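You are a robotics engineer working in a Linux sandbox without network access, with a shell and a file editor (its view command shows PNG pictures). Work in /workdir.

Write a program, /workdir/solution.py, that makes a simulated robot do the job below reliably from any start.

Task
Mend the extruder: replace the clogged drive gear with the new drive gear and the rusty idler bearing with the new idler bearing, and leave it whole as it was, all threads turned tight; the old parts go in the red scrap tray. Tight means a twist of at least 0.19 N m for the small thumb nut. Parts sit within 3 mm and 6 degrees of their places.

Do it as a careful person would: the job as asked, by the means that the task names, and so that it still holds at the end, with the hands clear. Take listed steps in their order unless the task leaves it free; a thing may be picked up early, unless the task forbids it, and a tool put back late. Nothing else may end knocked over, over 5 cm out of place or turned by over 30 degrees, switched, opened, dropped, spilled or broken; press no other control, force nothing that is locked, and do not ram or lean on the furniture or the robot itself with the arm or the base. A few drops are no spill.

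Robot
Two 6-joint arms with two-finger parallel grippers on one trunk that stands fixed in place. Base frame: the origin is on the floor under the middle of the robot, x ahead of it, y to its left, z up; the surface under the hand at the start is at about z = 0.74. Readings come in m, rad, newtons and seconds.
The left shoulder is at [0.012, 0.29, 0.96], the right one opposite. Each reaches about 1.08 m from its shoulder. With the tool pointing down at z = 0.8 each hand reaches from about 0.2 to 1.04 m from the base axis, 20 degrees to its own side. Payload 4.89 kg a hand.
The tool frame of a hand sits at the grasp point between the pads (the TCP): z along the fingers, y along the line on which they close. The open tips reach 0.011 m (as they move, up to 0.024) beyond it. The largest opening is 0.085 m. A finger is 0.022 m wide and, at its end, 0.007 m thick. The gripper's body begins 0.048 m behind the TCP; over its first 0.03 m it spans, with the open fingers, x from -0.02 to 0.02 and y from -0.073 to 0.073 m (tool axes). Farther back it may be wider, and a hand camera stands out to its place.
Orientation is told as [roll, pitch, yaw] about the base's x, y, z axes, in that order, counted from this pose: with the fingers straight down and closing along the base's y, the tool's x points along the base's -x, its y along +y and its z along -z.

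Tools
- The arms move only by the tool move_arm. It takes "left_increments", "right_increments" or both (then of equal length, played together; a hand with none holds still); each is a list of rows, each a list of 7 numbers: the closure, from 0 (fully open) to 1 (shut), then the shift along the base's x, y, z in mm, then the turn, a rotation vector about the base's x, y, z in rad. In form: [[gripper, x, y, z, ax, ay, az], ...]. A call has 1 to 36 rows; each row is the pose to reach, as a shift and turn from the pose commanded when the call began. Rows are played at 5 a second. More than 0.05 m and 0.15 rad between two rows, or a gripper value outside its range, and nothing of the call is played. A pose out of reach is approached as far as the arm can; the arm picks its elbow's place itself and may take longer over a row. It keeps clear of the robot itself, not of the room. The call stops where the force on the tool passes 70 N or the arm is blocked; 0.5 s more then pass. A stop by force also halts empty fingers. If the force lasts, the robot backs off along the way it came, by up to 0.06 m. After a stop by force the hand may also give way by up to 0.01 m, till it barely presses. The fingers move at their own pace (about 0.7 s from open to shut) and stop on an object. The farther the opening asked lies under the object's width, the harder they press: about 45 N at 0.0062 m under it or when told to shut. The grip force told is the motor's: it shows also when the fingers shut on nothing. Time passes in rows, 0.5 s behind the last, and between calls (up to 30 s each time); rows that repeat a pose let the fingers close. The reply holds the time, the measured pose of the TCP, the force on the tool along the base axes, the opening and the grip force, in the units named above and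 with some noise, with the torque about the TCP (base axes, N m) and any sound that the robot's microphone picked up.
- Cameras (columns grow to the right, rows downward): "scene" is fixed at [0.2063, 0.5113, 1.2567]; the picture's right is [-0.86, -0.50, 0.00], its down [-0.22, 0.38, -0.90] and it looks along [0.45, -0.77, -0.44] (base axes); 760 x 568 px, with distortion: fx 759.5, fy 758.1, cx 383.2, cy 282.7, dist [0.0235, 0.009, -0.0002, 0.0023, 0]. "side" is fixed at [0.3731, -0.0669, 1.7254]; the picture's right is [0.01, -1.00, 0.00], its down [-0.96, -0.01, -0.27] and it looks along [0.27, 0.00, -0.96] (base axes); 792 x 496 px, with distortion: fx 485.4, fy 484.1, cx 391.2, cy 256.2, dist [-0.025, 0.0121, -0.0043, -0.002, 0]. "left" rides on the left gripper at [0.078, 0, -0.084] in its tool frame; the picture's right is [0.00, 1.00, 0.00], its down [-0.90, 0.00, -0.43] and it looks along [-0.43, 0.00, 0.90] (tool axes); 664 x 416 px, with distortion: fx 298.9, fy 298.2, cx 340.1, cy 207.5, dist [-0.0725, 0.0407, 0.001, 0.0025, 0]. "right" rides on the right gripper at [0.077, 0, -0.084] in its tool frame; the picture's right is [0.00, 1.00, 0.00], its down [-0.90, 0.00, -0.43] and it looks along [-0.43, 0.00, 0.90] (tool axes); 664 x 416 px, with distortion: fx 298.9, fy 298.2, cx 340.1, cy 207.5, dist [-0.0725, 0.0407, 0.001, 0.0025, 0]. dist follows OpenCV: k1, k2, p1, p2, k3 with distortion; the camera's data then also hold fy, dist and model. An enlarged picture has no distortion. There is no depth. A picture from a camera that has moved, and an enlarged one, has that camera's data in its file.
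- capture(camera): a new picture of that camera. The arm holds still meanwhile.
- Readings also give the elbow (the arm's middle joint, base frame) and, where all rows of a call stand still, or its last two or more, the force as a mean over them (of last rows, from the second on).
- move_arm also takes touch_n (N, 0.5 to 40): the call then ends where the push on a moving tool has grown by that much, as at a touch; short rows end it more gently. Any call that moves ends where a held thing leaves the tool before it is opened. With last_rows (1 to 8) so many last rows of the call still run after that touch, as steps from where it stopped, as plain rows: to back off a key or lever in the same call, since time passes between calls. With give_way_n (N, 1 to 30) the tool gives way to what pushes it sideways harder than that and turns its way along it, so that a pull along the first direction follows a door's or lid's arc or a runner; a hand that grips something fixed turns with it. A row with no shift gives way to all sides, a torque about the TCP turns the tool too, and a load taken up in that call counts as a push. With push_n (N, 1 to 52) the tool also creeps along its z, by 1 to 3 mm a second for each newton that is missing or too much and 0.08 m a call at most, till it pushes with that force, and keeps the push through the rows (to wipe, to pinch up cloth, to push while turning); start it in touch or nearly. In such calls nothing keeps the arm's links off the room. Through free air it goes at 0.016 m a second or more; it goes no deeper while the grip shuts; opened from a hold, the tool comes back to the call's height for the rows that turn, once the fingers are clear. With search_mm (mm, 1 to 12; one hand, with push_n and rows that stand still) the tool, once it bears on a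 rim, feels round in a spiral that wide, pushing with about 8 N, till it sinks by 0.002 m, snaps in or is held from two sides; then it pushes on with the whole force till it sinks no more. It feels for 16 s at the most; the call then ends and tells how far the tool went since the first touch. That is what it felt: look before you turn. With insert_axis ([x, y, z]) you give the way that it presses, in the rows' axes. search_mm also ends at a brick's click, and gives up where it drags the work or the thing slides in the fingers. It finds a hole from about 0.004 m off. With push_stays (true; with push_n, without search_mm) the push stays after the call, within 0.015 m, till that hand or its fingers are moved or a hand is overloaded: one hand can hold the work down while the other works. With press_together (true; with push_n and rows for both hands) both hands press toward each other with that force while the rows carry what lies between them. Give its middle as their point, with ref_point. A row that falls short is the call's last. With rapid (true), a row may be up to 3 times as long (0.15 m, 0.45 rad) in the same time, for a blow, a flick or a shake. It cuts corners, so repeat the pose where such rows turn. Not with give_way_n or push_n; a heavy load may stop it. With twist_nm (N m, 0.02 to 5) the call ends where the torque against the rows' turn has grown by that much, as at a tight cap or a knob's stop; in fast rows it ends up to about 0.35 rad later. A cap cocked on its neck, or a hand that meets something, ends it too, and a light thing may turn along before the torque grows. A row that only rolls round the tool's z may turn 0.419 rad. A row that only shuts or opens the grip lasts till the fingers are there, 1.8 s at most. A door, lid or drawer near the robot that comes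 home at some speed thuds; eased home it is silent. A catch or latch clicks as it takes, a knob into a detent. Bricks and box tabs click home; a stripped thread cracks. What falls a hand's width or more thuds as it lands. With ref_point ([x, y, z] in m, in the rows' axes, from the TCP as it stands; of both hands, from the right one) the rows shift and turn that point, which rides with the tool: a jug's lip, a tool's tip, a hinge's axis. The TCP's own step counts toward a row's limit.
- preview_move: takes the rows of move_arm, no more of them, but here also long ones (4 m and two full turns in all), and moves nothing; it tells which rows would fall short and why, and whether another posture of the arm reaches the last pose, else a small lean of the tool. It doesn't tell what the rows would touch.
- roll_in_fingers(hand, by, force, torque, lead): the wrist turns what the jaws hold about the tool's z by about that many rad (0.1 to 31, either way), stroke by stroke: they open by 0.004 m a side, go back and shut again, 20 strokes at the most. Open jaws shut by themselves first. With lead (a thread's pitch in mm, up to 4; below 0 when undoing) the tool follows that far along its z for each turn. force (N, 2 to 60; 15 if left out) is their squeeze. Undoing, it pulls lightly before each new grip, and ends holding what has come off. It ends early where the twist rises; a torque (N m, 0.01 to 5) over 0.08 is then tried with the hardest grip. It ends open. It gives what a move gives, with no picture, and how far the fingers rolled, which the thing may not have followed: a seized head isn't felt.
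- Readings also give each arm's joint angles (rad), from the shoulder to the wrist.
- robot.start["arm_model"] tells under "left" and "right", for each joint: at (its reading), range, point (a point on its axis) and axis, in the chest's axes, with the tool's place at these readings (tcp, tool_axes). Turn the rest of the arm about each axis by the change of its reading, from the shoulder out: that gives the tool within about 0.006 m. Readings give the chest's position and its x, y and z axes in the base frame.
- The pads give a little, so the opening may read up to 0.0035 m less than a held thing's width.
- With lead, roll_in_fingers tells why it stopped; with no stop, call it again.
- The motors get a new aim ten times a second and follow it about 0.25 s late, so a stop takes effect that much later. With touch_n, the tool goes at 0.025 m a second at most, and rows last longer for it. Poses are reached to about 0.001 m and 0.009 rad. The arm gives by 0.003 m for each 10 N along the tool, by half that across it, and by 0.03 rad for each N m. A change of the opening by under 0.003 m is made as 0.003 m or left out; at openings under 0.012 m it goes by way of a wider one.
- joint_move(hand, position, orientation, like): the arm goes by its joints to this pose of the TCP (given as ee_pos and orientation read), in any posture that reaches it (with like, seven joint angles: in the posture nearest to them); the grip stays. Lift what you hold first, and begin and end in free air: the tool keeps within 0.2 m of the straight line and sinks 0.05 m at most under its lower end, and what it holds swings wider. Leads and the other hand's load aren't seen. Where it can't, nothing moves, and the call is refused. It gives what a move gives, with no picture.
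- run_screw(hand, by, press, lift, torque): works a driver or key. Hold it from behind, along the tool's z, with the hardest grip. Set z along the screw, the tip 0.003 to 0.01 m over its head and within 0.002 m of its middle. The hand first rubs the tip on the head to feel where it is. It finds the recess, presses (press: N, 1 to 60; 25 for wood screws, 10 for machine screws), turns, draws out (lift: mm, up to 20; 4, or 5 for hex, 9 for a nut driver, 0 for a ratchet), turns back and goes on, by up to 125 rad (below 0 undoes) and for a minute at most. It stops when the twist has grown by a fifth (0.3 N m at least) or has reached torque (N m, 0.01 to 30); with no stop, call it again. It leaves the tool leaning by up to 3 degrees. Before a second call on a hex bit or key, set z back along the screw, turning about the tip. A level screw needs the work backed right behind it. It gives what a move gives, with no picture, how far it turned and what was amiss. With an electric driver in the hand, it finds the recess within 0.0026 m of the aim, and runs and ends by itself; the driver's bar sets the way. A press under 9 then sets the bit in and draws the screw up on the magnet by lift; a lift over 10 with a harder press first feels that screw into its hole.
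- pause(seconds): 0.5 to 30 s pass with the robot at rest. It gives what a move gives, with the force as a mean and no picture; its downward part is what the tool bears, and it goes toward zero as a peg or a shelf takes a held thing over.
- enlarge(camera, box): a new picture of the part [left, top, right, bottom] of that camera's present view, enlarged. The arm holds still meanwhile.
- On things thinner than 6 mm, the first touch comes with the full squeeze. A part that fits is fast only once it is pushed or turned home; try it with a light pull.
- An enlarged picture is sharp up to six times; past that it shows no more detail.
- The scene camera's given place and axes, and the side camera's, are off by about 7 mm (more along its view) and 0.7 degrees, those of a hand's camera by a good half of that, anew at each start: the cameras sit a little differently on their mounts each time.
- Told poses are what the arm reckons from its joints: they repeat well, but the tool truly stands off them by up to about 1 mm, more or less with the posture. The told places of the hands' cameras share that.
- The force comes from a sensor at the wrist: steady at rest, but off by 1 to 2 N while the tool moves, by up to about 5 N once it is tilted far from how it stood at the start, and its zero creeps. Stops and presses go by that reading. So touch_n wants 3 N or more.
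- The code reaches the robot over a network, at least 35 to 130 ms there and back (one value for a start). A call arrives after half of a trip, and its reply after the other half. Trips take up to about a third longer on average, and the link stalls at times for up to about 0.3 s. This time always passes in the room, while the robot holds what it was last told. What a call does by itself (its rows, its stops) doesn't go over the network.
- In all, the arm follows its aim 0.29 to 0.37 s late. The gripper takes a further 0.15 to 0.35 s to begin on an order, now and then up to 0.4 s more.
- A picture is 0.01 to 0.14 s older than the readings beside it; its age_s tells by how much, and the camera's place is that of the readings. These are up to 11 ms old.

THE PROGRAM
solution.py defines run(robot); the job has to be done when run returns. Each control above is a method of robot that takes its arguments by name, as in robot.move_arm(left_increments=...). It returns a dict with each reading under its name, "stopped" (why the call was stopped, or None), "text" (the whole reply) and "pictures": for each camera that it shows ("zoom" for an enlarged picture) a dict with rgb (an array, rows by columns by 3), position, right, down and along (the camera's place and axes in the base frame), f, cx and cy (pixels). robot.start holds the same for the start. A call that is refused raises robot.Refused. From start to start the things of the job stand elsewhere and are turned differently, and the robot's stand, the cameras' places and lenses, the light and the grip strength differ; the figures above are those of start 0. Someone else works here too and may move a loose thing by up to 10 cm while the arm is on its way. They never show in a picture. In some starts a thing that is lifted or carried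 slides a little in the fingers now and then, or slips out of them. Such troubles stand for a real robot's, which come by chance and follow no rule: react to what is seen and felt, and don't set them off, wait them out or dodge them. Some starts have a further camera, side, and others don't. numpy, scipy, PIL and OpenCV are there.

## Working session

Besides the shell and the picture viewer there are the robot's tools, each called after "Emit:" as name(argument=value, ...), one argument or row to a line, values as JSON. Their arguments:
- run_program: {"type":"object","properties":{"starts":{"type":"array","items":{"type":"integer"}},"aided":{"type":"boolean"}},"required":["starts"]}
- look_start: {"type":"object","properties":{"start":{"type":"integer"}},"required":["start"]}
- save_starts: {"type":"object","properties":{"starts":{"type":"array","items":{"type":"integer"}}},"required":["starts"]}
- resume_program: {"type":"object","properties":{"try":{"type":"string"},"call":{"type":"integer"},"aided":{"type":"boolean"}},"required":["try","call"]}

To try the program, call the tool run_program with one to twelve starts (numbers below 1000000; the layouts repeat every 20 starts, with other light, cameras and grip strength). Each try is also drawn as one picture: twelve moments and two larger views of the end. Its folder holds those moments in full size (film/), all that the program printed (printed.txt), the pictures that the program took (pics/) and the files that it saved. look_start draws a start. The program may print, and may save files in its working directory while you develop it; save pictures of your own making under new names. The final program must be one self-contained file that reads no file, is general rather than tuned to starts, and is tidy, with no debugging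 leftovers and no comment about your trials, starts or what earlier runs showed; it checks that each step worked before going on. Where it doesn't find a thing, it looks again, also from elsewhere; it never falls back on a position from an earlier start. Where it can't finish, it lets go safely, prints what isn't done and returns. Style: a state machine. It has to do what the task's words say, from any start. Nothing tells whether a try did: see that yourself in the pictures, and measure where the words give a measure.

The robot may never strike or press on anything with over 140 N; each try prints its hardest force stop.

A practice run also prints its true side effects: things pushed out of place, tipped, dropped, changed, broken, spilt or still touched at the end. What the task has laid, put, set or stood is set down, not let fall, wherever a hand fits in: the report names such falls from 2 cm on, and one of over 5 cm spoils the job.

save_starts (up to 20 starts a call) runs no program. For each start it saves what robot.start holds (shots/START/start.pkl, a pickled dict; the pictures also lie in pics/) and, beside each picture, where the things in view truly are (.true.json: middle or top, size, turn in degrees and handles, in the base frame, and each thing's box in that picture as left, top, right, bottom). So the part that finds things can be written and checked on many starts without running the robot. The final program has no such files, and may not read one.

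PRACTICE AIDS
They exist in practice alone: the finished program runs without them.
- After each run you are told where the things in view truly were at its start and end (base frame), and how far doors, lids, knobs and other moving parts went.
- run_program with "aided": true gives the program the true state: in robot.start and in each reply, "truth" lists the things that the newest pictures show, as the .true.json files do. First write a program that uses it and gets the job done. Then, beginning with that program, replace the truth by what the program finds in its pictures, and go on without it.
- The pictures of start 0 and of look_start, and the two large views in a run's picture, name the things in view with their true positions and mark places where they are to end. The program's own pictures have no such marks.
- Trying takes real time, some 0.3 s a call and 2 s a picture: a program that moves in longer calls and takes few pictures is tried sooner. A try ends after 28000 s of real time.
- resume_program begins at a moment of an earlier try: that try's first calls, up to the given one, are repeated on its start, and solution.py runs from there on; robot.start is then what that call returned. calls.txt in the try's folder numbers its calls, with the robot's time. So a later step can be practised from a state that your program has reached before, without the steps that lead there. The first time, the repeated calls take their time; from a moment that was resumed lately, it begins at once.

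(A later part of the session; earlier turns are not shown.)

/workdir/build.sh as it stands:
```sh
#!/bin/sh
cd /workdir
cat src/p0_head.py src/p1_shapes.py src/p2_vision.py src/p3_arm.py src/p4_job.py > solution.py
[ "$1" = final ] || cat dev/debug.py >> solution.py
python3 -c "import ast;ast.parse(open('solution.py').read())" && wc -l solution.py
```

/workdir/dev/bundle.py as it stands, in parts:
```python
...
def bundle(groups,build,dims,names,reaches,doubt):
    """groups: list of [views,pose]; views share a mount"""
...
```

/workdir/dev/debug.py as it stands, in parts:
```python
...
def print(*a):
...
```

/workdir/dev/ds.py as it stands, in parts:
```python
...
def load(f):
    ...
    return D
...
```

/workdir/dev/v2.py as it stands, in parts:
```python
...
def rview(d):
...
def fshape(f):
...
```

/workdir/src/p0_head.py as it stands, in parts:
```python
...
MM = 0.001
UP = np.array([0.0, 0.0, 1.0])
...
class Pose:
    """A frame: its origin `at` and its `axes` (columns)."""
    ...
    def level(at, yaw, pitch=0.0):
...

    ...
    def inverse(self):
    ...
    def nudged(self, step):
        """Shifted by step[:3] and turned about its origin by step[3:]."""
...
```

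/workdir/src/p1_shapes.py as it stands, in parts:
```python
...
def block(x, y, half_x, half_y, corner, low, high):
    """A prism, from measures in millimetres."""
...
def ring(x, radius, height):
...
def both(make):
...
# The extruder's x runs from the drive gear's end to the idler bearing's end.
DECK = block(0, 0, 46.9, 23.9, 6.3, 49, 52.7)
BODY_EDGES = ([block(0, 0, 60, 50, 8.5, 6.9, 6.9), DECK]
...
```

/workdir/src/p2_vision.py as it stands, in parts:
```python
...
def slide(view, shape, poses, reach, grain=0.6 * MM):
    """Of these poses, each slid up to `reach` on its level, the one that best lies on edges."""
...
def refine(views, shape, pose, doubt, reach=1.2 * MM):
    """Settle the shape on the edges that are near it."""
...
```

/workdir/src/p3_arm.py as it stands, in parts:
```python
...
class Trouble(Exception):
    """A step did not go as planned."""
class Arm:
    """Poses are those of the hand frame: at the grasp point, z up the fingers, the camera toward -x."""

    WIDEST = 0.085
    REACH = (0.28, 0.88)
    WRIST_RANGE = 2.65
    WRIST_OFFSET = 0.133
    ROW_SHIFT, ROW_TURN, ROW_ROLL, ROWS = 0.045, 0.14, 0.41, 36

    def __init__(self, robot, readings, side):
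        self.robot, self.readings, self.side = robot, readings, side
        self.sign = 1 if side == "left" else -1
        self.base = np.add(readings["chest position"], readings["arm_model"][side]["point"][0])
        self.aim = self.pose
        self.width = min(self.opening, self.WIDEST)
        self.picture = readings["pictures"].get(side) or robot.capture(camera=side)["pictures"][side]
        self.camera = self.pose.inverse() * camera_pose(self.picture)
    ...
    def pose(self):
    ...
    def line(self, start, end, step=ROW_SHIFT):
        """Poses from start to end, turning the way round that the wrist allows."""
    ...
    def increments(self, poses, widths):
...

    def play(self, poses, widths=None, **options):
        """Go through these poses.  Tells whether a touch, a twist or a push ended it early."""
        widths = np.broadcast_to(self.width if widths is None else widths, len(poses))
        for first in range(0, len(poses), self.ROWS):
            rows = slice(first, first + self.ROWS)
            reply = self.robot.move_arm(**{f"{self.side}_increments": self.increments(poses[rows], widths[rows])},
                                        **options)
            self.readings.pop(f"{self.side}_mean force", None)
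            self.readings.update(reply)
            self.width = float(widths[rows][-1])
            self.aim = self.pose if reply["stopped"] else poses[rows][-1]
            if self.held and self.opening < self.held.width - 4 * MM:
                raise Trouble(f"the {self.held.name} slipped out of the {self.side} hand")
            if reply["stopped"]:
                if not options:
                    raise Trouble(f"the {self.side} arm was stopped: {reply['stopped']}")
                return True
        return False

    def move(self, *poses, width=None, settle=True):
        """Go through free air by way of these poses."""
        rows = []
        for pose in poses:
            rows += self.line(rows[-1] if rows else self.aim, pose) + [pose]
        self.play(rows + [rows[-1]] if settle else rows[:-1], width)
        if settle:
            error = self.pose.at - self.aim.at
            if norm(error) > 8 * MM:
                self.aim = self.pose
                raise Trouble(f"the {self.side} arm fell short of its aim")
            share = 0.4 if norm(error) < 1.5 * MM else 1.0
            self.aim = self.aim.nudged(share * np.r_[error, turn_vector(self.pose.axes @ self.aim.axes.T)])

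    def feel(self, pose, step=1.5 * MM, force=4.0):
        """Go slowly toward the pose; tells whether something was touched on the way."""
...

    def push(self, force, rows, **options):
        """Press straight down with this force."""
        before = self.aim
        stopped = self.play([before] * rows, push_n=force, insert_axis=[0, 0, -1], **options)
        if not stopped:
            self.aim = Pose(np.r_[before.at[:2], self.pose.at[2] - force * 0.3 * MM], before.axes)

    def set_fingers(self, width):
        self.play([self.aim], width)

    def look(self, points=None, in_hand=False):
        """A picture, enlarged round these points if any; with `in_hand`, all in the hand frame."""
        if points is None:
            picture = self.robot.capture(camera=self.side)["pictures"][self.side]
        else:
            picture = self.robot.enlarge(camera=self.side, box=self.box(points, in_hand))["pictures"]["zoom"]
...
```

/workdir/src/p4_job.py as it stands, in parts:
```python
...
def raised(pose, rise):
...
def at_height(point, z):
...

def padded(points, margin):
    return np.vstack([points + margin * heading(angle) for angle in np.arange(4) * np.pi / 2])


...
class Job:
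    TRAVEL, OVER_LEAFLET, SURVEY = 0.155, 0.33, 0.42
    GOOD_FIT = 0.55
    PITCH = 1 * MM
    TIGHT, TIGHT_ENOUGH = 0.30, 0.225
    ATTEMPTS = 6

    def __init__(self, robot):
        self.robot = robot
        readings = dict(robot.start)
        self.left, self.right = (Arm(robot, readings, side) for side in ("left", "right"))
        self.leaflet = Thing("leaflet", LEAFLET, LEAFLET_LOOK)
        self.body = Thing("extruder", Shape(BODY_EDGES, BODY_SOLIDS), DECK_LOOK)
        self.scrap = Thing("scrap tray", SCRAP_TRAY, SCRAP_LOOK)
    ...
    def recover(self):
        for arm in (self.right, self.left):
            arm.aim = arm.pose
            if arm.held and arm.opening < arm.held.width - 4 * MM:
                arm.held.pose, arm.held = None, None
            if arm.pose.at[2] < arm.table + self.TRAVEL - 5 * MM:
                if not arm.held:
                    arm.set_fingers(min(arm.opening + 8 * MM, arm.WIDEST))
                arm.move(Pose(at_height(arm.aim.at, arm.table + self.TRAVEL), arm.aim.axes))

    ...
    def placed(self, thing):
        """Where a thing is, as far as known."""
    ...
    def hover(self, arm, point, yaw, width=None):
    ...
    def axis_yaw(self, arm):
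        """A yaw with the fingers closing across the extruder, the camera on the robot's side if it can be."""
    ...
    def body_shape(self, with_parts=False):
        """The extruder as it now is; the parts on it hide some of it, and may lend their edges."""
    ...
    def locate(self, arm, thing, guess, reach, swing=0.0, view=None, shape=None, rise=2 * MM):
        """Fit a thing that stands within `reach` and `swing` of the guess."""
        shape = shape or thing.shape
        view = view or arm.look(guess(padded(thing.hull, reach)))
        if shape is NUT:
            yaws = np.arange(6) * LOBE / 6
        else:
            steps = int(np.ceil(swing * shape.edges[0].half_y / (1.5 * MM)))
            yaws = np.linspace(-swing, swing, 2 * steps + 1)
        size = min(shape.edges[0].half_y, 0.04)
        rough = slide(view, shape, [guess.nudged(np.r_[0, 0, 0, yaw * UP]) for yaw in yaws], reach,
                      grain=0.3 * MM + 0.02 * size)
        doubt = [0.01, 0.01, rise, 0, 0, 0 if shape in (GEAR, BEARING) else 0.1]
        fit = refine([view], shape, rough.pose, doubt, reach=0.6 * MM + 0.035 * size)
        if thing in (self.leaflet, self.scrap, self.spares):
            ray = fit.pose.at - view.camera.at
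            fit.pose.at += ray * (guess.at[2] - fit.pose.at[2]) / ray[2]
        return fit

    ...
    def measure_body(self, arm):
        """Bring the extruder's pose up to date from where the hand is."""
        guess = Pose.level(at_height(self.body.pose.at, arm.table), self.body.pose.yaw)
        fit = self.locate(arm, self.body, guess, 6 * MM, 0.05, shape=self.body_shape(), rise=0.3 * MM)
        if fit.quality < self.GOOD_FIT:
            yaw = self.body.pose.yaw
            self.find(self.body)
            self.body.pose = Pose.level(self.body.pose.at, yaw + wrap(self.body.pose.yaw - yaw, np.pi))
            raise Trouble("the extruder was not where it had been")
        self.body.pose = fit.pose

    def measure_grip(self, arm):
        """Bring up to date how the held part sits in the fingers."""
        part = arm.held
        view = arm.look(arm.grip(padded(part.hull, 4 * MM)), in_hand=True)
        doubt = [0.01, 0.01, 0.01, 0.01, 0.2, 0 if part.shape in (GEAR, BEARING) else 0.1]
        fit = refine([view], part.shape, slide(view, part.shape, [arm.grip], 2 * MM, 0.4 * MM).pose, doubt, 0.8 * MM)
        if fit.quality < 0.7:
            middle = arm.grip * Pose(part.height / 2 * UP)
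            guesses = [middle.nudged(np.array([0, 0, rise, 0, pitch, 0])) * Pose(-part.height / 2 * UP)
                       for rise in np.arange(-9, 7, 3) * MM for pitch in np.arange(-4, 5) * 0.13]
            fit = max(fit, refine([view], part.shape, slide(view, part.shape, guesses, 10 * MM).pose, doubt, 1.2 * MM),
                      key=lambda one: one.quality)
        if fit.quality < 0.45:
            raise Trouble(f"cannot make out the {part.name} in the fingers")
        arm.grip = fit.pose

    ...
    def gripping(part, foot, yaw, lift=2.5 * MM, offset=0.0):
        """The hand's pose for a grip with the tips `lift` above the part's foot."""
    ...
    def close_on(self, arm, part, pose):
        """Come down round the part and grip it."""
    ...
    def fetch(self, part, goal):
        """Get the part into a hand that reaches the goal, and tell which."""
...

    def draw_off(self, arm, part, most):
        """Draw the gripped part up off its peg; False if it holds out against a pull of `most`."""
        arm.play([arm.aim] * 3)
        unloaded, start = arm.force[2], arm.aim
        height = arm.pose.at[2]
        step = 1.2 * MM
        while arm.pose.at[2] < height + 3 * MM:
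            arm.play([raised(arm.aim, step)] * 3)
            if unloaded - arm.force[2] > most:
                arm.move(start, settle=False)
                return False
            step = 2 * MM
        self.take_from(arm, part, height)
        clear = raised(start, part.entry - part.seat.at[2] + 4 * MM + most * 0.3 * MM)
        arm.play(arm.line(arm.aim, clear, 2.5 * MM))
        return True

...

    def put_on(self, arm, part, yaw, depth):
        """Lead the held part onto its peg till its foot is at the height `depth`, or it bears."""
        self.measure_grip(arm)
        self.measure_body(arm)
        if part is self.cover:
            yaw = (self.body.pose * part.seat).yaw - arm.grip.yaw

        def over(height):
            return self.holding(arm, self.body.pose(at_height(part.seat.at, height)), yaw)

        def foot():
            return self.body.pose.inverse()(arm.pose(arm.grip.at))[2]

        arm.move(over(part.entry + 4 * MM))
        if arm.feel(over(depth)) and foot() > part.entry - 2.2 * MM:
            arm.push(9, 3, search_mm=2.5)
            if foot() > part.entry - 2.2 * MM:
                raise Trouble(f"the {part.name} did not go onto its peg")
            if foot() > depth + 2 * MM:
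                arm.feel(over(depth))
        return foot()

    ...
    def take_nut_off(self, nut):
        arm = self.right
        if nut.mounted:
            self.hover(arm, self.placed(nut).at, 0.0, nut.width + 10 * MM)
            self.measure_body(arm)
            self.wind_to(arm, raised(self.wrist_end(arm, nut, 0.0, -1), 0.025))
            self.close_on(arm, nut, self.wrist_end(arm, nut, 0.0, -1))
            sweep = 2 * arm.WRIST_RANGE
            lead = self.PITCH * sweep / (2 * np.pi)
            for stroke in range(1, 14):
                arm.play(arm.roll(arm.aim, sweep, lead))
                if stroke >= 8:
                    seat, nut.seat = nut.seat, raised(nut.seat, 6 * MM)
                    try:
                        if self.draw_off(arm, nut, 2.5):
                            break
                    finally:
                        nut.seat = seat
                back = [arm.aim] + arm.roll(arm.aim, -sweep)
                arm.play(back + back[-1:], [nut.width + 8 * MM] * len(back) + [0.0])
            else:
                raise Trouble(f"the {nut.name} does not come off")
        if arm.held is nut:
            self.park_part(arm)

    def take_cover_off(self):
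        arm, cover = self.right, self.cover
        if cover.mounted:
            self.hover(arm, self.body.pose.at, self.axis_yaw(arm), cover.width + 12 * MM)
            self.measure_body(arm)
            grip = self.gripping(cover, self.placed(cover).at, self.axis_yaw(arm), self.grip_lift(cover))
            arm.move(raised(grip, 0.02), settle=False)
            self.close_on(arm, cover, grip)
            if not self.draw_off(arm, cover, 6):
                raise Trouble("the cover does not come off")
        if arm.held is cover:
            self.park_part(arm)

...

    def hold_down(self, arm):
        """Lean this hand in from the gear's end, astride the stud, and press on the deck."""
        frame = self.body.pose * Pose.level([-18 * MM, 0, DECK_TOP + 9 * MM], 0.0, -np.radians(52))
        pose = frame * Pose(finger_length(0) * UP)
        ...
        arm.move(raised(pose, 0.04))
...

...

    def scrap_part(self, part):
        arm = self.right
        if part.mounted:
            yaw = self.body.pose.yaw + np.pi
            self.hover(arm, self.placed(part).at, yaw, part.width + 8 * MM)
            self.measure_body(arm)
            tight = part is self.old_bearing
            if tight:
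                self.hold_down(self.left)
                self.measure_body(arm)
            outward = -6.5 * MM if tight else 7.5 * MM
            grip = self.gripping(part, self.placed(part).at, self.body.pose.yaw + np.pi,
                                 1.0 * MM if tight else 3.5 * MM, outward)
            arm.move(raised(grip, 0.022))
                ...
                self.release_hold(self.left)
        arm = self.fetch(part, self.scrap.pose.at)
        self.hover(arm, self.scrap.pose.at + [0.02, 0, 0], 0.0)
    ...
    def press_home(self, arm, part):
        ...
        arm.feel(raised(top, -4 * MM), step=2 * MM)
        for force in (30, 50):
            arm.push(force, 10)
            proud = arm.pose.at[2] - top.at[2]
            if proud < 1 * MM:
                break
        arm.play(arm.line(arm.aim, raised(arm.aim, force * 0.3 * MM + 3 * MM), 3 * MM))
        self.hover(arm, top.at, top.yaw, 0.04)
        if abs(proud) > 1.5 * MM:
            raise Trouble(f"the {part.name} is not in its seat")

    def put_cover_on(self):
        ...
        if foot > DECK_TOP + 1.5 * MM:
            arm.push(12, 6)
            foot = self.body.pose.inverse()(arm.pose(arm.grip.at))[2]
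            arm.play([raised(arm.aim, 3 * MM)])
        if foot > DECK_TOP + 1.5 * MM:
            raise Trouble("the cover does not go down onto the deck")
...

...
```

View /workdir/dev/a.png

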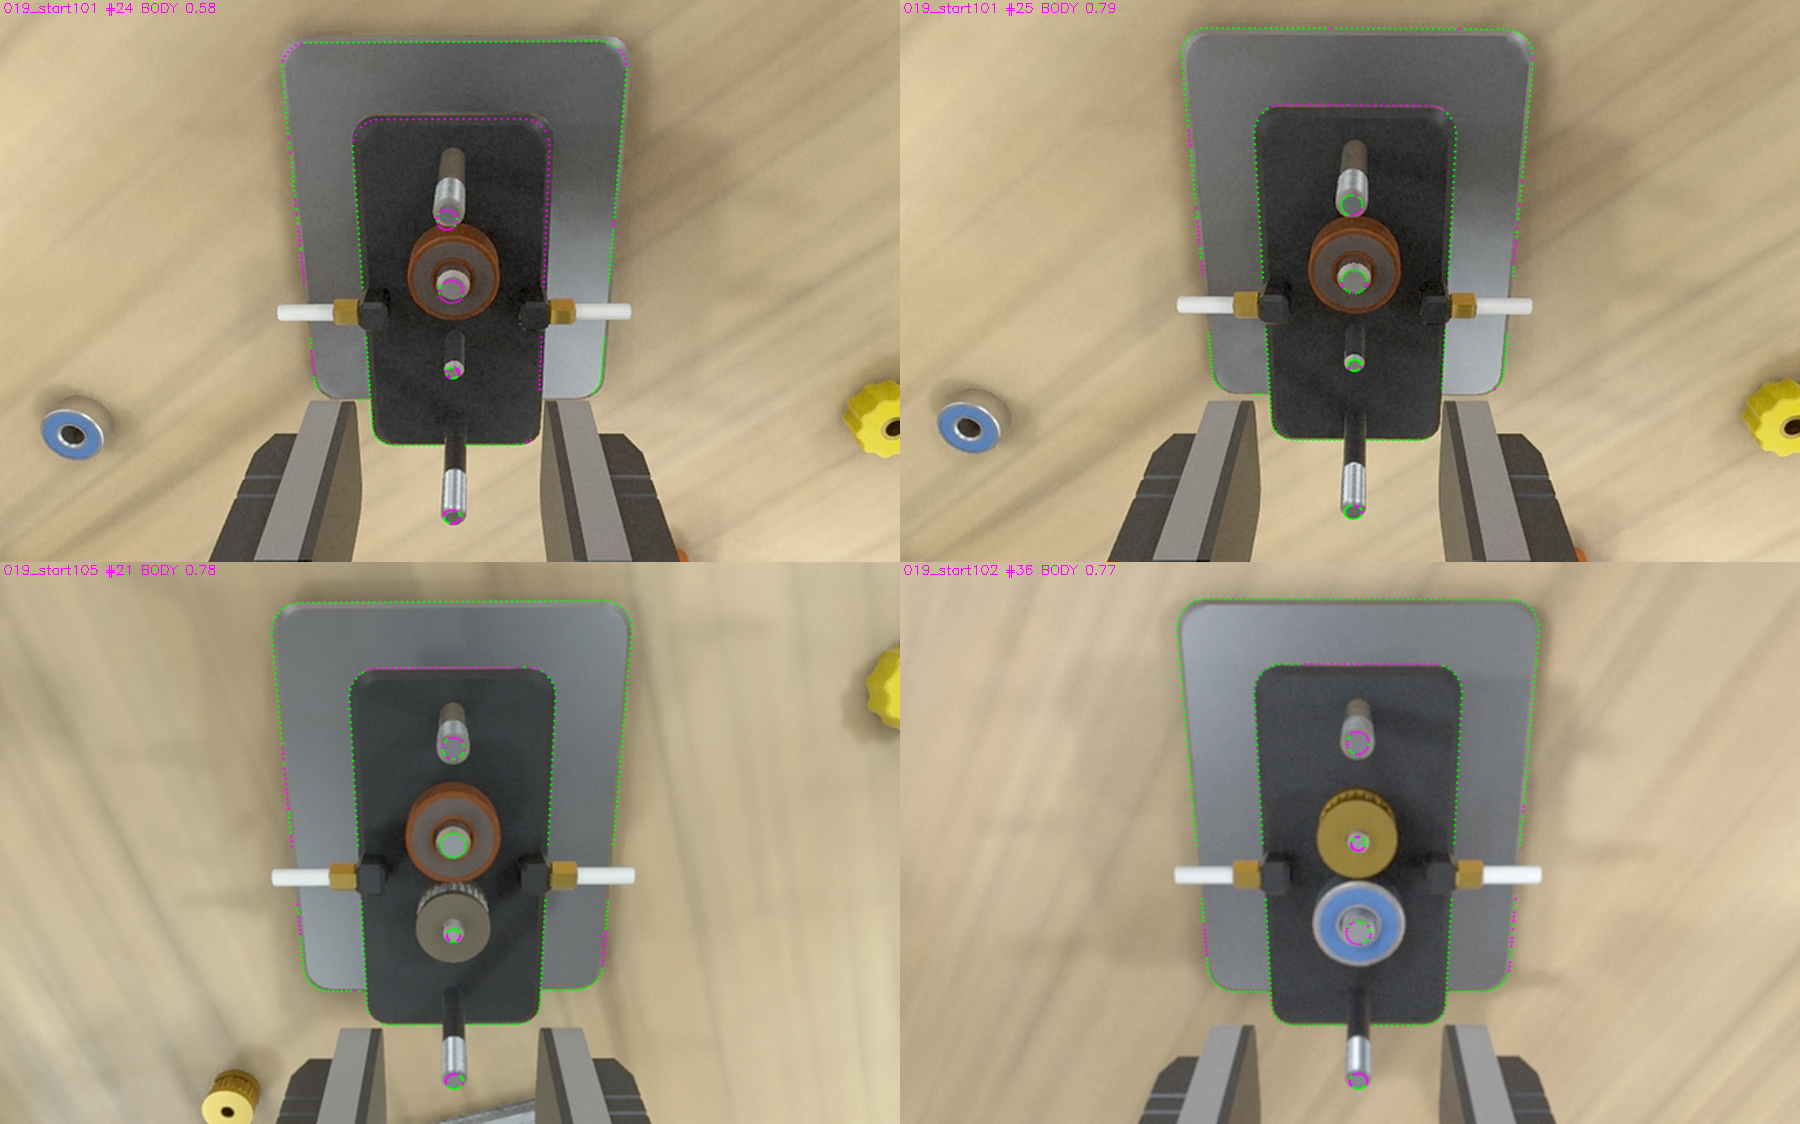

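```bash
cd /workdir && cat > dev/f3.py <<'E'
exec(open('/workdir/dev/v2.py').read().split("if __name__")[0])
src=open('/workdir/dev/bundle.py').read().split('\n',1)[1]; exec(src)
G=[]; 
for f in sorted(glob.glob('/workdir/runs/019_*/data.pkl')):
    D=load(f); print(f[14:26],'table',{d['hand']:round(d['table']*1000,1) for d in D},'mount',{d['hand']:np.round(d['mount'][0]*1000,1).tolist() for d in D})
    for i,d in enumerate(D):
        if d['fits'] and 'measure_body' in d['fits'][0][6]:
            F=d['fits'][0]; v=rview(d); sh=fshape(F); t={x['name']:x for x in d['truth']}['extruder body']
            g=Pose.level([*(F[3][:2]+[.002,-.001]),d['table']],Pose(F[3],F[4]).yaw+0.01)
            r=slide(v,sh,[g.nudged(np.r_[0,0,0,0,0,y]) for y in np.linspace(-.05,.05,5)],6*MM,1.1*MM)
            o=refine([v],sh,r.pose,[.01,.01,0,0,0,.1],2*MM)
            if len(sh.edges)>4: G.append([[v],o.pose,sh])
            print('  ',i,d['hand'][0],len(sh.edges),'q %.2f %.2f'%(F[5],o.quality),'dz %.1f'%((F[3][2]-d['table'])*1000),'err',np.round((F[3][:2]-t['centre'][:2])*1000,1),np.round((o.pose.at[:2]-t['centre'][:2])*1000,1))
dims=dict(bx=60,by=50,bc=8.5,bz=6.9,dx=46.9,dy=23.9,dc=6.3,dl=49,dh=52.7,sx=37,sr=2,sz=95.3)
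def build(d):
    deck=block(0,0,d['dx'],d['dy'],d['dc'],d['dl'],d['dh'])
    return [block(0,0,d['bx'],d['by'],d['bc'],d['bz'],d['bz']),deck]+both(lambda e: ring(e*d['sx'],d['sr'],d['sz']))+PEG_EDGES,[deck if s is DECK else s for s in BODY_SOLIDS]
bundle([g[:2] for g in G],build,dims,['bx','by','dx','dy','dl','sx','sr','sz'],[.6*MM,.5*MM,.4*MM,.4*MM],[.01,.01,0,0,0,.1]+[0]*6)
E
python3 dev/f3.py
```

```text
019_start101 table {'right': np.float64(739.3), 'left': np.float64(739.5)} mount {'right': [2.9, 0.1, 5.6], 'left': [1.3, 4.5, -5.8]}
   13 r 4 q 0.88 0.87 dz 0.2 err [-1.2  1.1] [-1.2  1.1]
   15 r 4 q 0.75 0.77 dz -0.5 err [-1.2  1.5] [-1.3  1.6]
   17 r 4 q 0.83 0.84 dz 0.1 err [-0.9  1.2] [-0.9  1.2]
   19 r 4 q 0.80 0.79 dz -0.1 err [-1.   1.1] [-1.   1.1]
   21 r 6 q 0.86 0.87 dz 0.1 err [-1.5  1.2] [-1.5  1.2]
   24 r 6 q 0.58 0.81 dz -2.9 err [-2.8  2.6] [-1.5  1. ]
   25 r 6 q 0.79 0.79 dz -0.1 err [-1.3  1. ] [-1.2  1. ]
   26 r 6 q 0.57 0.72 dz -2.9 err [-2.4  2.8] [-1.2  1.1]
   27 r 6 q 0.71 0.71 dz -0.1 err [-1.6  1.1] [-1.6  1.1]
   28 r 6 q 0.59 0.78 dz -3.0 err [-2.8  2.7] [-1.5  1.1]
   29 r 6 q 0.73 0.73 dz 0.0 err [-1.5  1.3] [-1.5  1.3]
   30 r 6 q 0.75 0.75 dz 0.1 err [-1.4  1. ] [-1.4  1.1]
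019_start102 table {'right': np.float64(739.9), 'left': np.float64(739.9)} mount {'right': [2.0, 4.9, -3.4], 'left': [2.9, 0.1, -8.2]}
   13 r 4 q 0.92 0.90 dz 0.3 err [ 0.1 -0.3] [ 0.1 -0.2]
   15 r 4 q 0.78 0.79 dz -0.3 err [-0.4 -0. ] [-0.4 -0. ]
   17 r 4 q 0.73 0.74 dz -0.1 err [-0.4  0.2] [-0.4  0.2]
   19 r 4 q 0.78 0.78 dz -0.2 err [-0.6 -0. ] [-0.6 -0. ]
   21 r 6 q 0.79 0.79 dz -0.1 err [-0.8  0.1] [-0.8  0. ]
   24 r 6 q 0.78 0.77 dz -0.0 err [ 0.1 -0.2] [ 0.1 -0.2]
   25 r 6 q 0.71 0.70 dz 0.2 err [ 0.1 -0.3] [ 0.1 -0.2]
   31 l 6 q 0.88 0.84 dz 0.4 err [-0.5 -0.2] [-0.4 -0.2]
   35 l 6 q 0.88 0.88 dz 0.0 err [-0.4 -0.3] [-0.4 -0.3]
   36 r 6 q 0.77 0.76 dz -0.1 err [-0.1 -0.2] [-0.1 -0.2]
   37 r 6 q 0.79 0.79 dz -0.0 err [-0.1 -0.3] [-0.1 -0.3]
   38 r 6 q 0.79 0.79 dz -0.0 err [-0.  -0.3] [-0.  -0.3]
   42 l 6 q 0.82 0.81 dz -0.1 err [-0.1 -0.3] [-0.1 -0.3]
   46 r 4 q 0.92 0.88 dz 0.3 err [-0.1 -0.2] [-0.1 -0.1]
   47 r 4 q 0.94 0.91 dz 0.2 err [-0.  -0.1] [ 0.  -0.1]
   49 r 4 q 0.91 0.88 dz 0.3 err [-0.  -0.7] [-0.  -0.7]
   54 r 4 q 0.78 0.78 dz 0.1 err [-0.2 -0.6] [-0.2 -0.6]
   55 r 4 q 0.83 0.83 dz -0.0 err [-0.1 -0.8] [-0.1 -0.8]
   57 r 4 q 0.77 0.80 dz -0.2 err [-0.4  0.1] [-0.4  0.1]
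019_start103 table {'right': np.float64(740.0), 'left': np.float64(739.4)} mount {'right': [-1.6, -3.3, 2.9], 'left': [0.8, 2.4, 9.3]}
   13 r 4 q 0.87 0.85 dz 0.5 err [-0.9  1.2] [-0.8  1.2]
   15 r 4 q 0.85 0.83 dz 0.3 err [-1.8  1.3] [-1.7  1.3]
   17 r 4 q 0.90 0.87 dz 0.6 err [-0.7  0.8] [-0.7  0.9]
   19 r 4 q 0.87 0.85 dz 0.4 err [-1.1  0.9] [-1.1  1. ]
   21 r 6 q 0.92 0.91 dz 0.5 err [-1.  1.] [-1.   1.1]
   24 r 6 q 0.91 0.90 dz 0.3 err [-1.2  0.8] [-1.2  0.9]
   25 r 6 q 0.85 0.85 dz 0.3 err [-1.2  0.7] [-1.2  0.7]
   31 l 6 q 0.80 0.80 dz -0.1 err [0.3 0.1] [0.3 0.1]
   35 l 6 q 0.79 0.79 dz 0.0 err [0.4 0.2] [0.4 0.2]
   39 r 6 q 0.84 0.84 dz 0.4 err [-1.4  0.7] [-1.4  0.7]
   43 r 4 q 0.86 0.83 dz 0.5 err [-1.4  0.9] [-1.3  0.9]
   44 r 4 q 0.87 0.89 dz 0.1 err [-1.7  0.7] [-1.7  0.7]
   46 r 4 q 0.88 0.90 dz 0.2 err [-1.1  1.4] [-1.   1.4]
   55 l 4 q 0.82 0.82 dz 0.2 err [0.7 0.8] [0.8 0.8]
   56 l 4 q 0.85 0.84 dz 0.2 err [0.7 0.7] [0.7 0.7]
   58 l 4 q 0.83 0.81 dz 0.2 err [0.1 0. ] [0.1 0. ]
019_start104 table {'right': np.float64(739.6), 'left': np.float64(739.9)} mount {'right': [0.5, -0.3, 5.8], 'left': [-2.3, -5.2, 10.6]}
   13 r 4 q 0.82 0.80 dz 0.4 err [-0.1  0.8] [-0.   0.8]
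   15 r 4 q 0.83 0.82 dz 0.2 err [0.  0.9] [0.1 0.9]
   17 r 4 q 0.81 0.81 dz 0.2 err [0.  0.4] [0.  0.4]
   19 r 4 q 0.84 0.84 dz 0.0 err [-0.2  0.3] [-0.2  0.3]
   21 r 6 q 0.81 0.80 dz 0.2 err [-0.   0.5] [-0.   0.5]
   24 r 6 q 0.82 0.82 dz 0.0 err [-0.   0.3] [-0.   0.3]
   25 r 6 q 0.83 0.83 dz 0.1 err [-0.1  0.4] [-0.1  0.5]
   31 l 6 q 0.80 0.81 dz 0.1 err [-0.3  0.1] [-0.3  0.1]
   35 l 6 q 0.81 0.81 dz 0.3 err [-0.5 -0.3] [-0.5 -0.2]
   39 l 6 q 0.79 0.78 dz 0.3 err [-0.4 -0.1] [-0.4 -0.1]
   43 r 4 q 0.81 0.77 dz 0.5 err [0.  0.3] [0.1 0.3]
   44 r 4 q 0.81 0.81 dz 0.0 err [-0.1  0.4] [-0.1  0.4]
   46 r 4 q 0.82 0.82 dz 0.1 err [0.5 0.3] [0.5 0.4]
   51 r 4 q 0.79 0.79 dz 0.1 err [0.5 0.4] [0.5 0.4]
   52 r 4 q 0.80 0.77 dz 0.3 err [0.4 0.1] [0.4 0.1]
   54 r 4 q 0.80 0.81 dz 0.1 err [0.3 0.5] [0.3 0.5]
019_start105 table {'right': np.float64(739.8), 'left': np.float64(739.7)} mount {'right': [-1.8, 3.6, -4.7], 'left': [-1.5, -0.3, -1.9]}
   13 r 4 q 0.86 0.84 dz 0.1 err [-0.8  0.7] [-0.8  0.7]
   15 r 4 q 0.77 0.73 dz 0.3 err [-1.3  0.8] [-1.3  0.8]
   17 r 4 q 0.78 0.78 dz 0.1 err [-1.6  1.2] [-1.6  1.2]
   19 r 4 q 0.76 0.76 dz 0.0 err [-1.8  1.1] [-1.8  1.1]
   21 r 6 q 0.78 0.78 dz -0.0 err [-1.5  1.2] [-1.5  1.2]
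   30 r 6 q 0.76 0.75 dz 0.0 err [-0.6  1.5] [-0.6  1.5]
   31 r 6 q 0.73 0.73 dz -0.1 err [-0.5  1. ] [-0.5  1. ]
   37 l 6 q 0.74 0.74 dz -0.1 err [0.6 0.4] [0.6 0.4]
   41 l 6 q 0.80 0.80 dz -0.3 err [0.4 0.2] [0.4 0.1]
   42 r 6 q 0.77 0.78 dz -0.3 err [-0.7  0.6] [-0.7  0.5]
   46 r 6 q 0.76 0.57 dz -0.2 err [-0.5  0.7] [-0.8  1.1]
   50 r 4 q 0.85 0.82 dz 0.4 err [-0.7  1. ] [-0.6  1. ]
   51 r 4 q 0.89 0.87 dz 0.2 err [-1.1  0.3] [-1.1  0.4]
   53 r 4 q 0.84 0.84 dz 0.0 err [-1.5  0.9] [-1.5  0.9]
   58 l 4 q 0.87 0.82 dz 0.3 err [-0.4  0.2] [-0.4  0.1]
   59 l 4 q 0.89 0.89 dz -0.0 err [0.4 0.1] [0.4 0.1]
   61 l 4 q 0.86 0.84 dz 0.2 err [0.5 0.3] [0.5 0.3]
019_start106 table {'right': np.float64(739.8), 'left': np.float64(739.6)} mount {'right': [-4.5, -0.2, 0.5], 'left': [1.8, -1.9, -7.3]}
   13 r 4 q 0.86 0.87 dz -0.0 err [ 0.8 -0.3] [ 0.8 -0.3]
   15 r 4 q 0.85 0.84 dz 0.1 err [0.8 0.1] [0.8 0.1]
   17 r 4 q 0.86 0.86 dz 0.2 err [1.1 0.3] [1.1 0.2]
   19 r 4 q 0.88 0.87 dz 0.0 err [0.9 0.3] [0.9 0.3]
   21 r 6 q 0.80 0.79 dz -0.1 err [1.2 0.5] [1.2 0.5]
   24 r 6 q 0.82 0.83 dz -0.2 err [ 0.5 -0.5] [ 0.5 -0.5]
   25 r 6 q 0.78 0.79 dz 0.0 err [ 0.4 -0.3] [ 0.4 -0.3]
   31 l 6 q 0.86 0.84 dz 0.4 err [ 0.  -0.4] [ 0.  -0.5]
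   35 l 6 q 0.82 0.82 dz -0.1 err [ 0.  -0.5] [ 0.  -0.5]
   36 r 6 q 0.89 0.89 dz -0.1 err [ 0.6 -0.6] [ 0.6 -0.5]
   40 r 6 q 0.86 0.87 dz 0.1 err [ 0.6 -0.5] [ 0.6 -0.5]
   44 r 4 q 0.85 0.81 dz 0.2 err [ 0.6 -0.3] [ 0.6 -0.3]
   45 r 4 q 0.88 0.88 dz -0.0 err [0.6 0.5] [0.5 0.5]
   47 r 4 q 0.85 0.82 dz 0.2 err [1.  0.4] [1.  0.4]
   52 l 4 q 0.82 0.81 dz 0.2 err [0.6 0. ] [0.6 0. ]
   53 l 4 q 0.83 0.84 dz 0.1 err [ 0.8 -0.1] [ 0.8 -0.2]
   55 l 4 q 0.84 0.84 dz 0.1 err [ 0.4 -0.3] [ 0.4 -0.3]
0.0006 q 0.818 0.601 {'bx': 60.07, 'by': 50.01, 'dx': 46.62, 'dy': 23.96, 'dl': 47.42, 'sx': 37.04, 'sr': 1.97, 'sz': 95.36}
0.0005 q 0.842 0.732 {'bx': 60.07, 'by': 50.01, 'dx': 46.64, 'dy': 23.94, 'dl': 47.4, 'sx': 37.06, 'sr': 1.95, 'sz': 95.34}
0.0004 q 0.844 0.775 {'bx': 60.07, 'by': 50.01, 'dx': 46.62, 'dy': 23.94, 'dl': 47.16, 'sx': 37.08, 'sr': 1.95, 'sz': 95.32}
0.0004 q 0.846 0.773 {'bx': 60.07, 'by': 50.01, 'dx': 46.62, 'dy': 23.94, 'dl': 47.03, 'sx': 37.08, 'sr': 1.94, 'sz': 95.31}
```

```bash
cd /workdir && python3 - <<'E'
p='src/p1_shapes.py'; s=open(p).read()
s=s.replace("DECK = block(0, 0, 46.9, 23.9, 6.3, 49, 52.7)","DECK = block(0, 0, 46.6, 23.9, 6.3, 47.2, 52.7)")
open(p,'w').write(s)

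p='src/p3_arm.py'; s=open(p).read()
a=s.index("    def play("); b=s.index("    def move(")
s=s[:a]+'''    def play(self, poses, widths=None, **options):
        """Go through these poses.  Tells whether a touch, a twist or a push ended it early."""
        widths = np.broadcast_to(self.width if widths is None else widths, len(poses))
        for first in range(0, len(poses), self.ROWS):
            rows = slice(first, first + self.ROWS)
            reply = self.robot.move_arm(**{f"{self.side}_increments": self.increments(poses[rows], widths[rows])},
                                        **options)
            self.readings.pop(f"{self.side}_mean force", None)
            self.readings.update(reply)
            self.width = float(widths[rows][-1])
            self.aim = self.pose if reply["stopped"] else poses[rows][-1]
            if self.held and self.opening < self.held.width - 4 * MM:
                raise Trouble(f"the {self.held.name} slipped out of the {self.side} hand")
            if reply["stopped"]:
                if not options:
                    raise Trouble(f"the {self.side} arm was stopped: {reply['stopped']}")
                return True
        return False

'''+s[b:]
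a=s.index("    def push("); b=s.index("    def set_fingers(")
s=s[:a]+'''    def push(self, force, rows, **options):
        """Press straight down with this force, ease off again, and tell the pose that was reached."""
        level = self.aim
        self.play([level] * rows, push_n=force, insert_axis=[0, 0, -1], **options)
        reached = self.pose
        self.aim = Pose(np.r_[level.at[:2], reached.at[2]], level.axes)
        for _ in range(6):
            if self.force[2] < 3:
                break
            eased = Pose(self.aim.at + self.force[2] * self.GIVE * UP, level.axes)
            self.play(self.line(self.aim, eased, 3 * MM) + [eased] * 2, touch_n=40)
            self.aim = Pose(np.r_[level.at[:2], self.pose.at[2]], level.axes)
        return reached

'''+s[b:]
s=s.replace("    WRIST_OFFSET = 0.133\n","    WRIST_OFFSET = 0.133\n    GIVE = 0.33 * MM\n")
open(p,'w').write(s)

p='src/p4_job.py'; s=open(p).read()
s=s.replace("""        fit = refine([view], shape, rough.pose, doubt, reach=0.6 * MM + 0.035 * size)
""","""        fit = best(refine([view], shape, rough.pose, doubt, 0.6 * MM + share * size) for share in (0.035, 0.01))
""")
s=s.replace("shape=self.body_shape(), rise=0.3 * MM)","shape=self.body_shape(), rise=0.0)")
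a=s.index("    def draw_off("); b=s.index("    def put_on(")
s=s[:a]+'''    def draw_off(self, arm, part, rise=0.0, wiggles=0):
        """Draw the gripped part up off its peg, with too light a pull to lift the extruder.

        Where it sits tight it is turned to and fro, so many times at most.  False if it holds out.
        """
        arm.play([arm.aim] * 3)
        start, unloaded = arm.aim, arm.force[2]
        standing = raised(self.placed(part), rise)
        arm.held, arm.grip = part, arm.pose.inverse() * standing
        arm.grip.at[1] = 0.0
        step, easy = 1.2 * MM, 0
        while easy < 3:
            arm.play([raised(arm.aim, step)] * 3)
            step, easy = 2 * MM, easy + 1
            if unloaded - arm.force[2] > 2.5:
                if not wiggles:
                    arm.held = None
                    arm.move(Pose(at_height(start.at, arm.pose.at[2]), start.axes), settle=False)
                    return False
                axis = Pose(standing.at)
                sides = [axis.nudged(np.r_[0, 0, 0, side * 0.11 * UP]) * axis.inverse() * arm.aim for side in (1, -1)]
                arm.play(([sides[0]] * 2 + [sides[1]] * 2) * 3 + [arm.aim] * 3)
                step, easy, wiggles = (self.PULL - unloaded + arm.force[2]) * arm.GIVE, 0, wiggles - 1
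        clear = raised(start, arm.table + part.entry + 5 * MM - standing.at[2])
        if clear.at[2] > arm.aim.at[2] and arm.feel(clear, step=2.5 * MM):
            raise Trouble(f"the {part.name} jams on its peg")
        part.mounted, part.pose = False, None
        return True

'''+s[b:]
s=s.replace("    PITCH = 1 * MM\n","    PITCH = 1 * MM\n    PULL = 5.5\n")
s=s.replace("""                if stroke >= 8:
                    seat, nut.seat = nut.seat, raised(nut.seat, 6 * MM)
                    try:
                        if self.draw_off(arm, nut, 2.5):
                            break
                    finally:
                        nut.seat = seat
""","""                if stroke >= 8 and self.draw_off(arm, nut, 6 * MM):
                    break
""")
s=s.replace("if not self.draw_off(arm, cover, 6):","if not self.draw_off(arm, cover):")
a=s.index("    def hold_down("); b=s.index("        arm = self.fetch(part, self.scrap.pose.at)")
s=s[:a]+'''    def scrap_part(self, part):
        arm = self.right
        if part.mounted:
            self.hover(arm, self.placed(part).at, self.axis_yaw(arm), part.width + 8 * MM)
            self.measure_body(arm)
            yaw = self.axis_yaw(arm)
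            outward = 7 * MM * np.sign(part.seat.at[0]) * np.cos(yaw - self.body.pose.yaw)
            grip = self.gripping(part, self.placed(part).at, yaw, 57 * MM - part.seat.at[2], outward)
            arm.move(raised(grip, 0.022))
            self.close_on(arm, part, grip)
            if not self.draw_off(arm, part, wiggles=30):
                raise Trouble(f"the {part.name} does not come off")
'''+s[b:]
a=s.index("        for force in (30, 50):"); b=s.index("        self.hover(arm, top.at, top.yaw, 0.04)")
s=s[:a]+'''        proud = arm.pose.at[2] - top.at[2]
        for force in (12 if proud < 1 * MM else 36, 50):
            proud = arm.push(force, 14).at[2] - top.at[2]
            if proud < 1 * MM:
                break
'''+s[b:]
s=s.replace("""            arm.push(12, 6)
            foot = self.body.pose.inverse()(arm.pose(arm.grip.at))[2]
            arm.play([raised(arm.aim, 3 * MM)])
""","""            foot = self.body.pose.inverse()(arm.push(12, 6)(arm.grip.at))[2]
""")
s=s.replace("""def padded(""","""def best(fits):
    return max(fits, key=lambda fit: fit.quality)


def padded(""")
s=s.replace("""            fit = max(fit, refine([view], part.shape, slide(view, part.shape, guesses, 10 * MM).pose, doubt, 1.2 * MM),
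                      key=lambda one: one.quality)
""","""            fit = best([fit, refine([view], part.shape, slide(view, part.shape, guesses, 10 * MM).pose, doubt)])
""")
s=s.replace("""                arm.held.pose, arm.held = None, None
""","""                arm.held.pose, arm.held = None, None
""")
open(p,'w').write(s)
E
./build.sh
```

```text
1423 solution.py
```

```bash
cd /workdir && python3 - <<'E'
p='src/p3_arm.py'; s=open(p).read()
s=s.replace("""        level = self.aim
        self.play([level] * rows, push_n=force, insert_axis=[0, 0, -1], **options)
        reached = self.pose
""","""        self.play([self.aim] * rows, push_n=force, insert_axis=[0, 0, -1], **options)
        level, reached = self.aim, self.pose
""")
open(p,'w').write(s)
p='src/p4_job.py'; s=open(p).read()
s=s.replace("""            if arm.held and arm.opening < arm.held.width - 4 * MM:
                arm.held.pose, arm.held = None, None
""","""            if arm.held and (arm.held.mounted or arm.opening < arm.held.width - 4 * MM):
                arm.held.pose, arm.held = None, None
""")
open(p,'w').write(s)
E
./build.sh
```

```text
1422 solution.py
```

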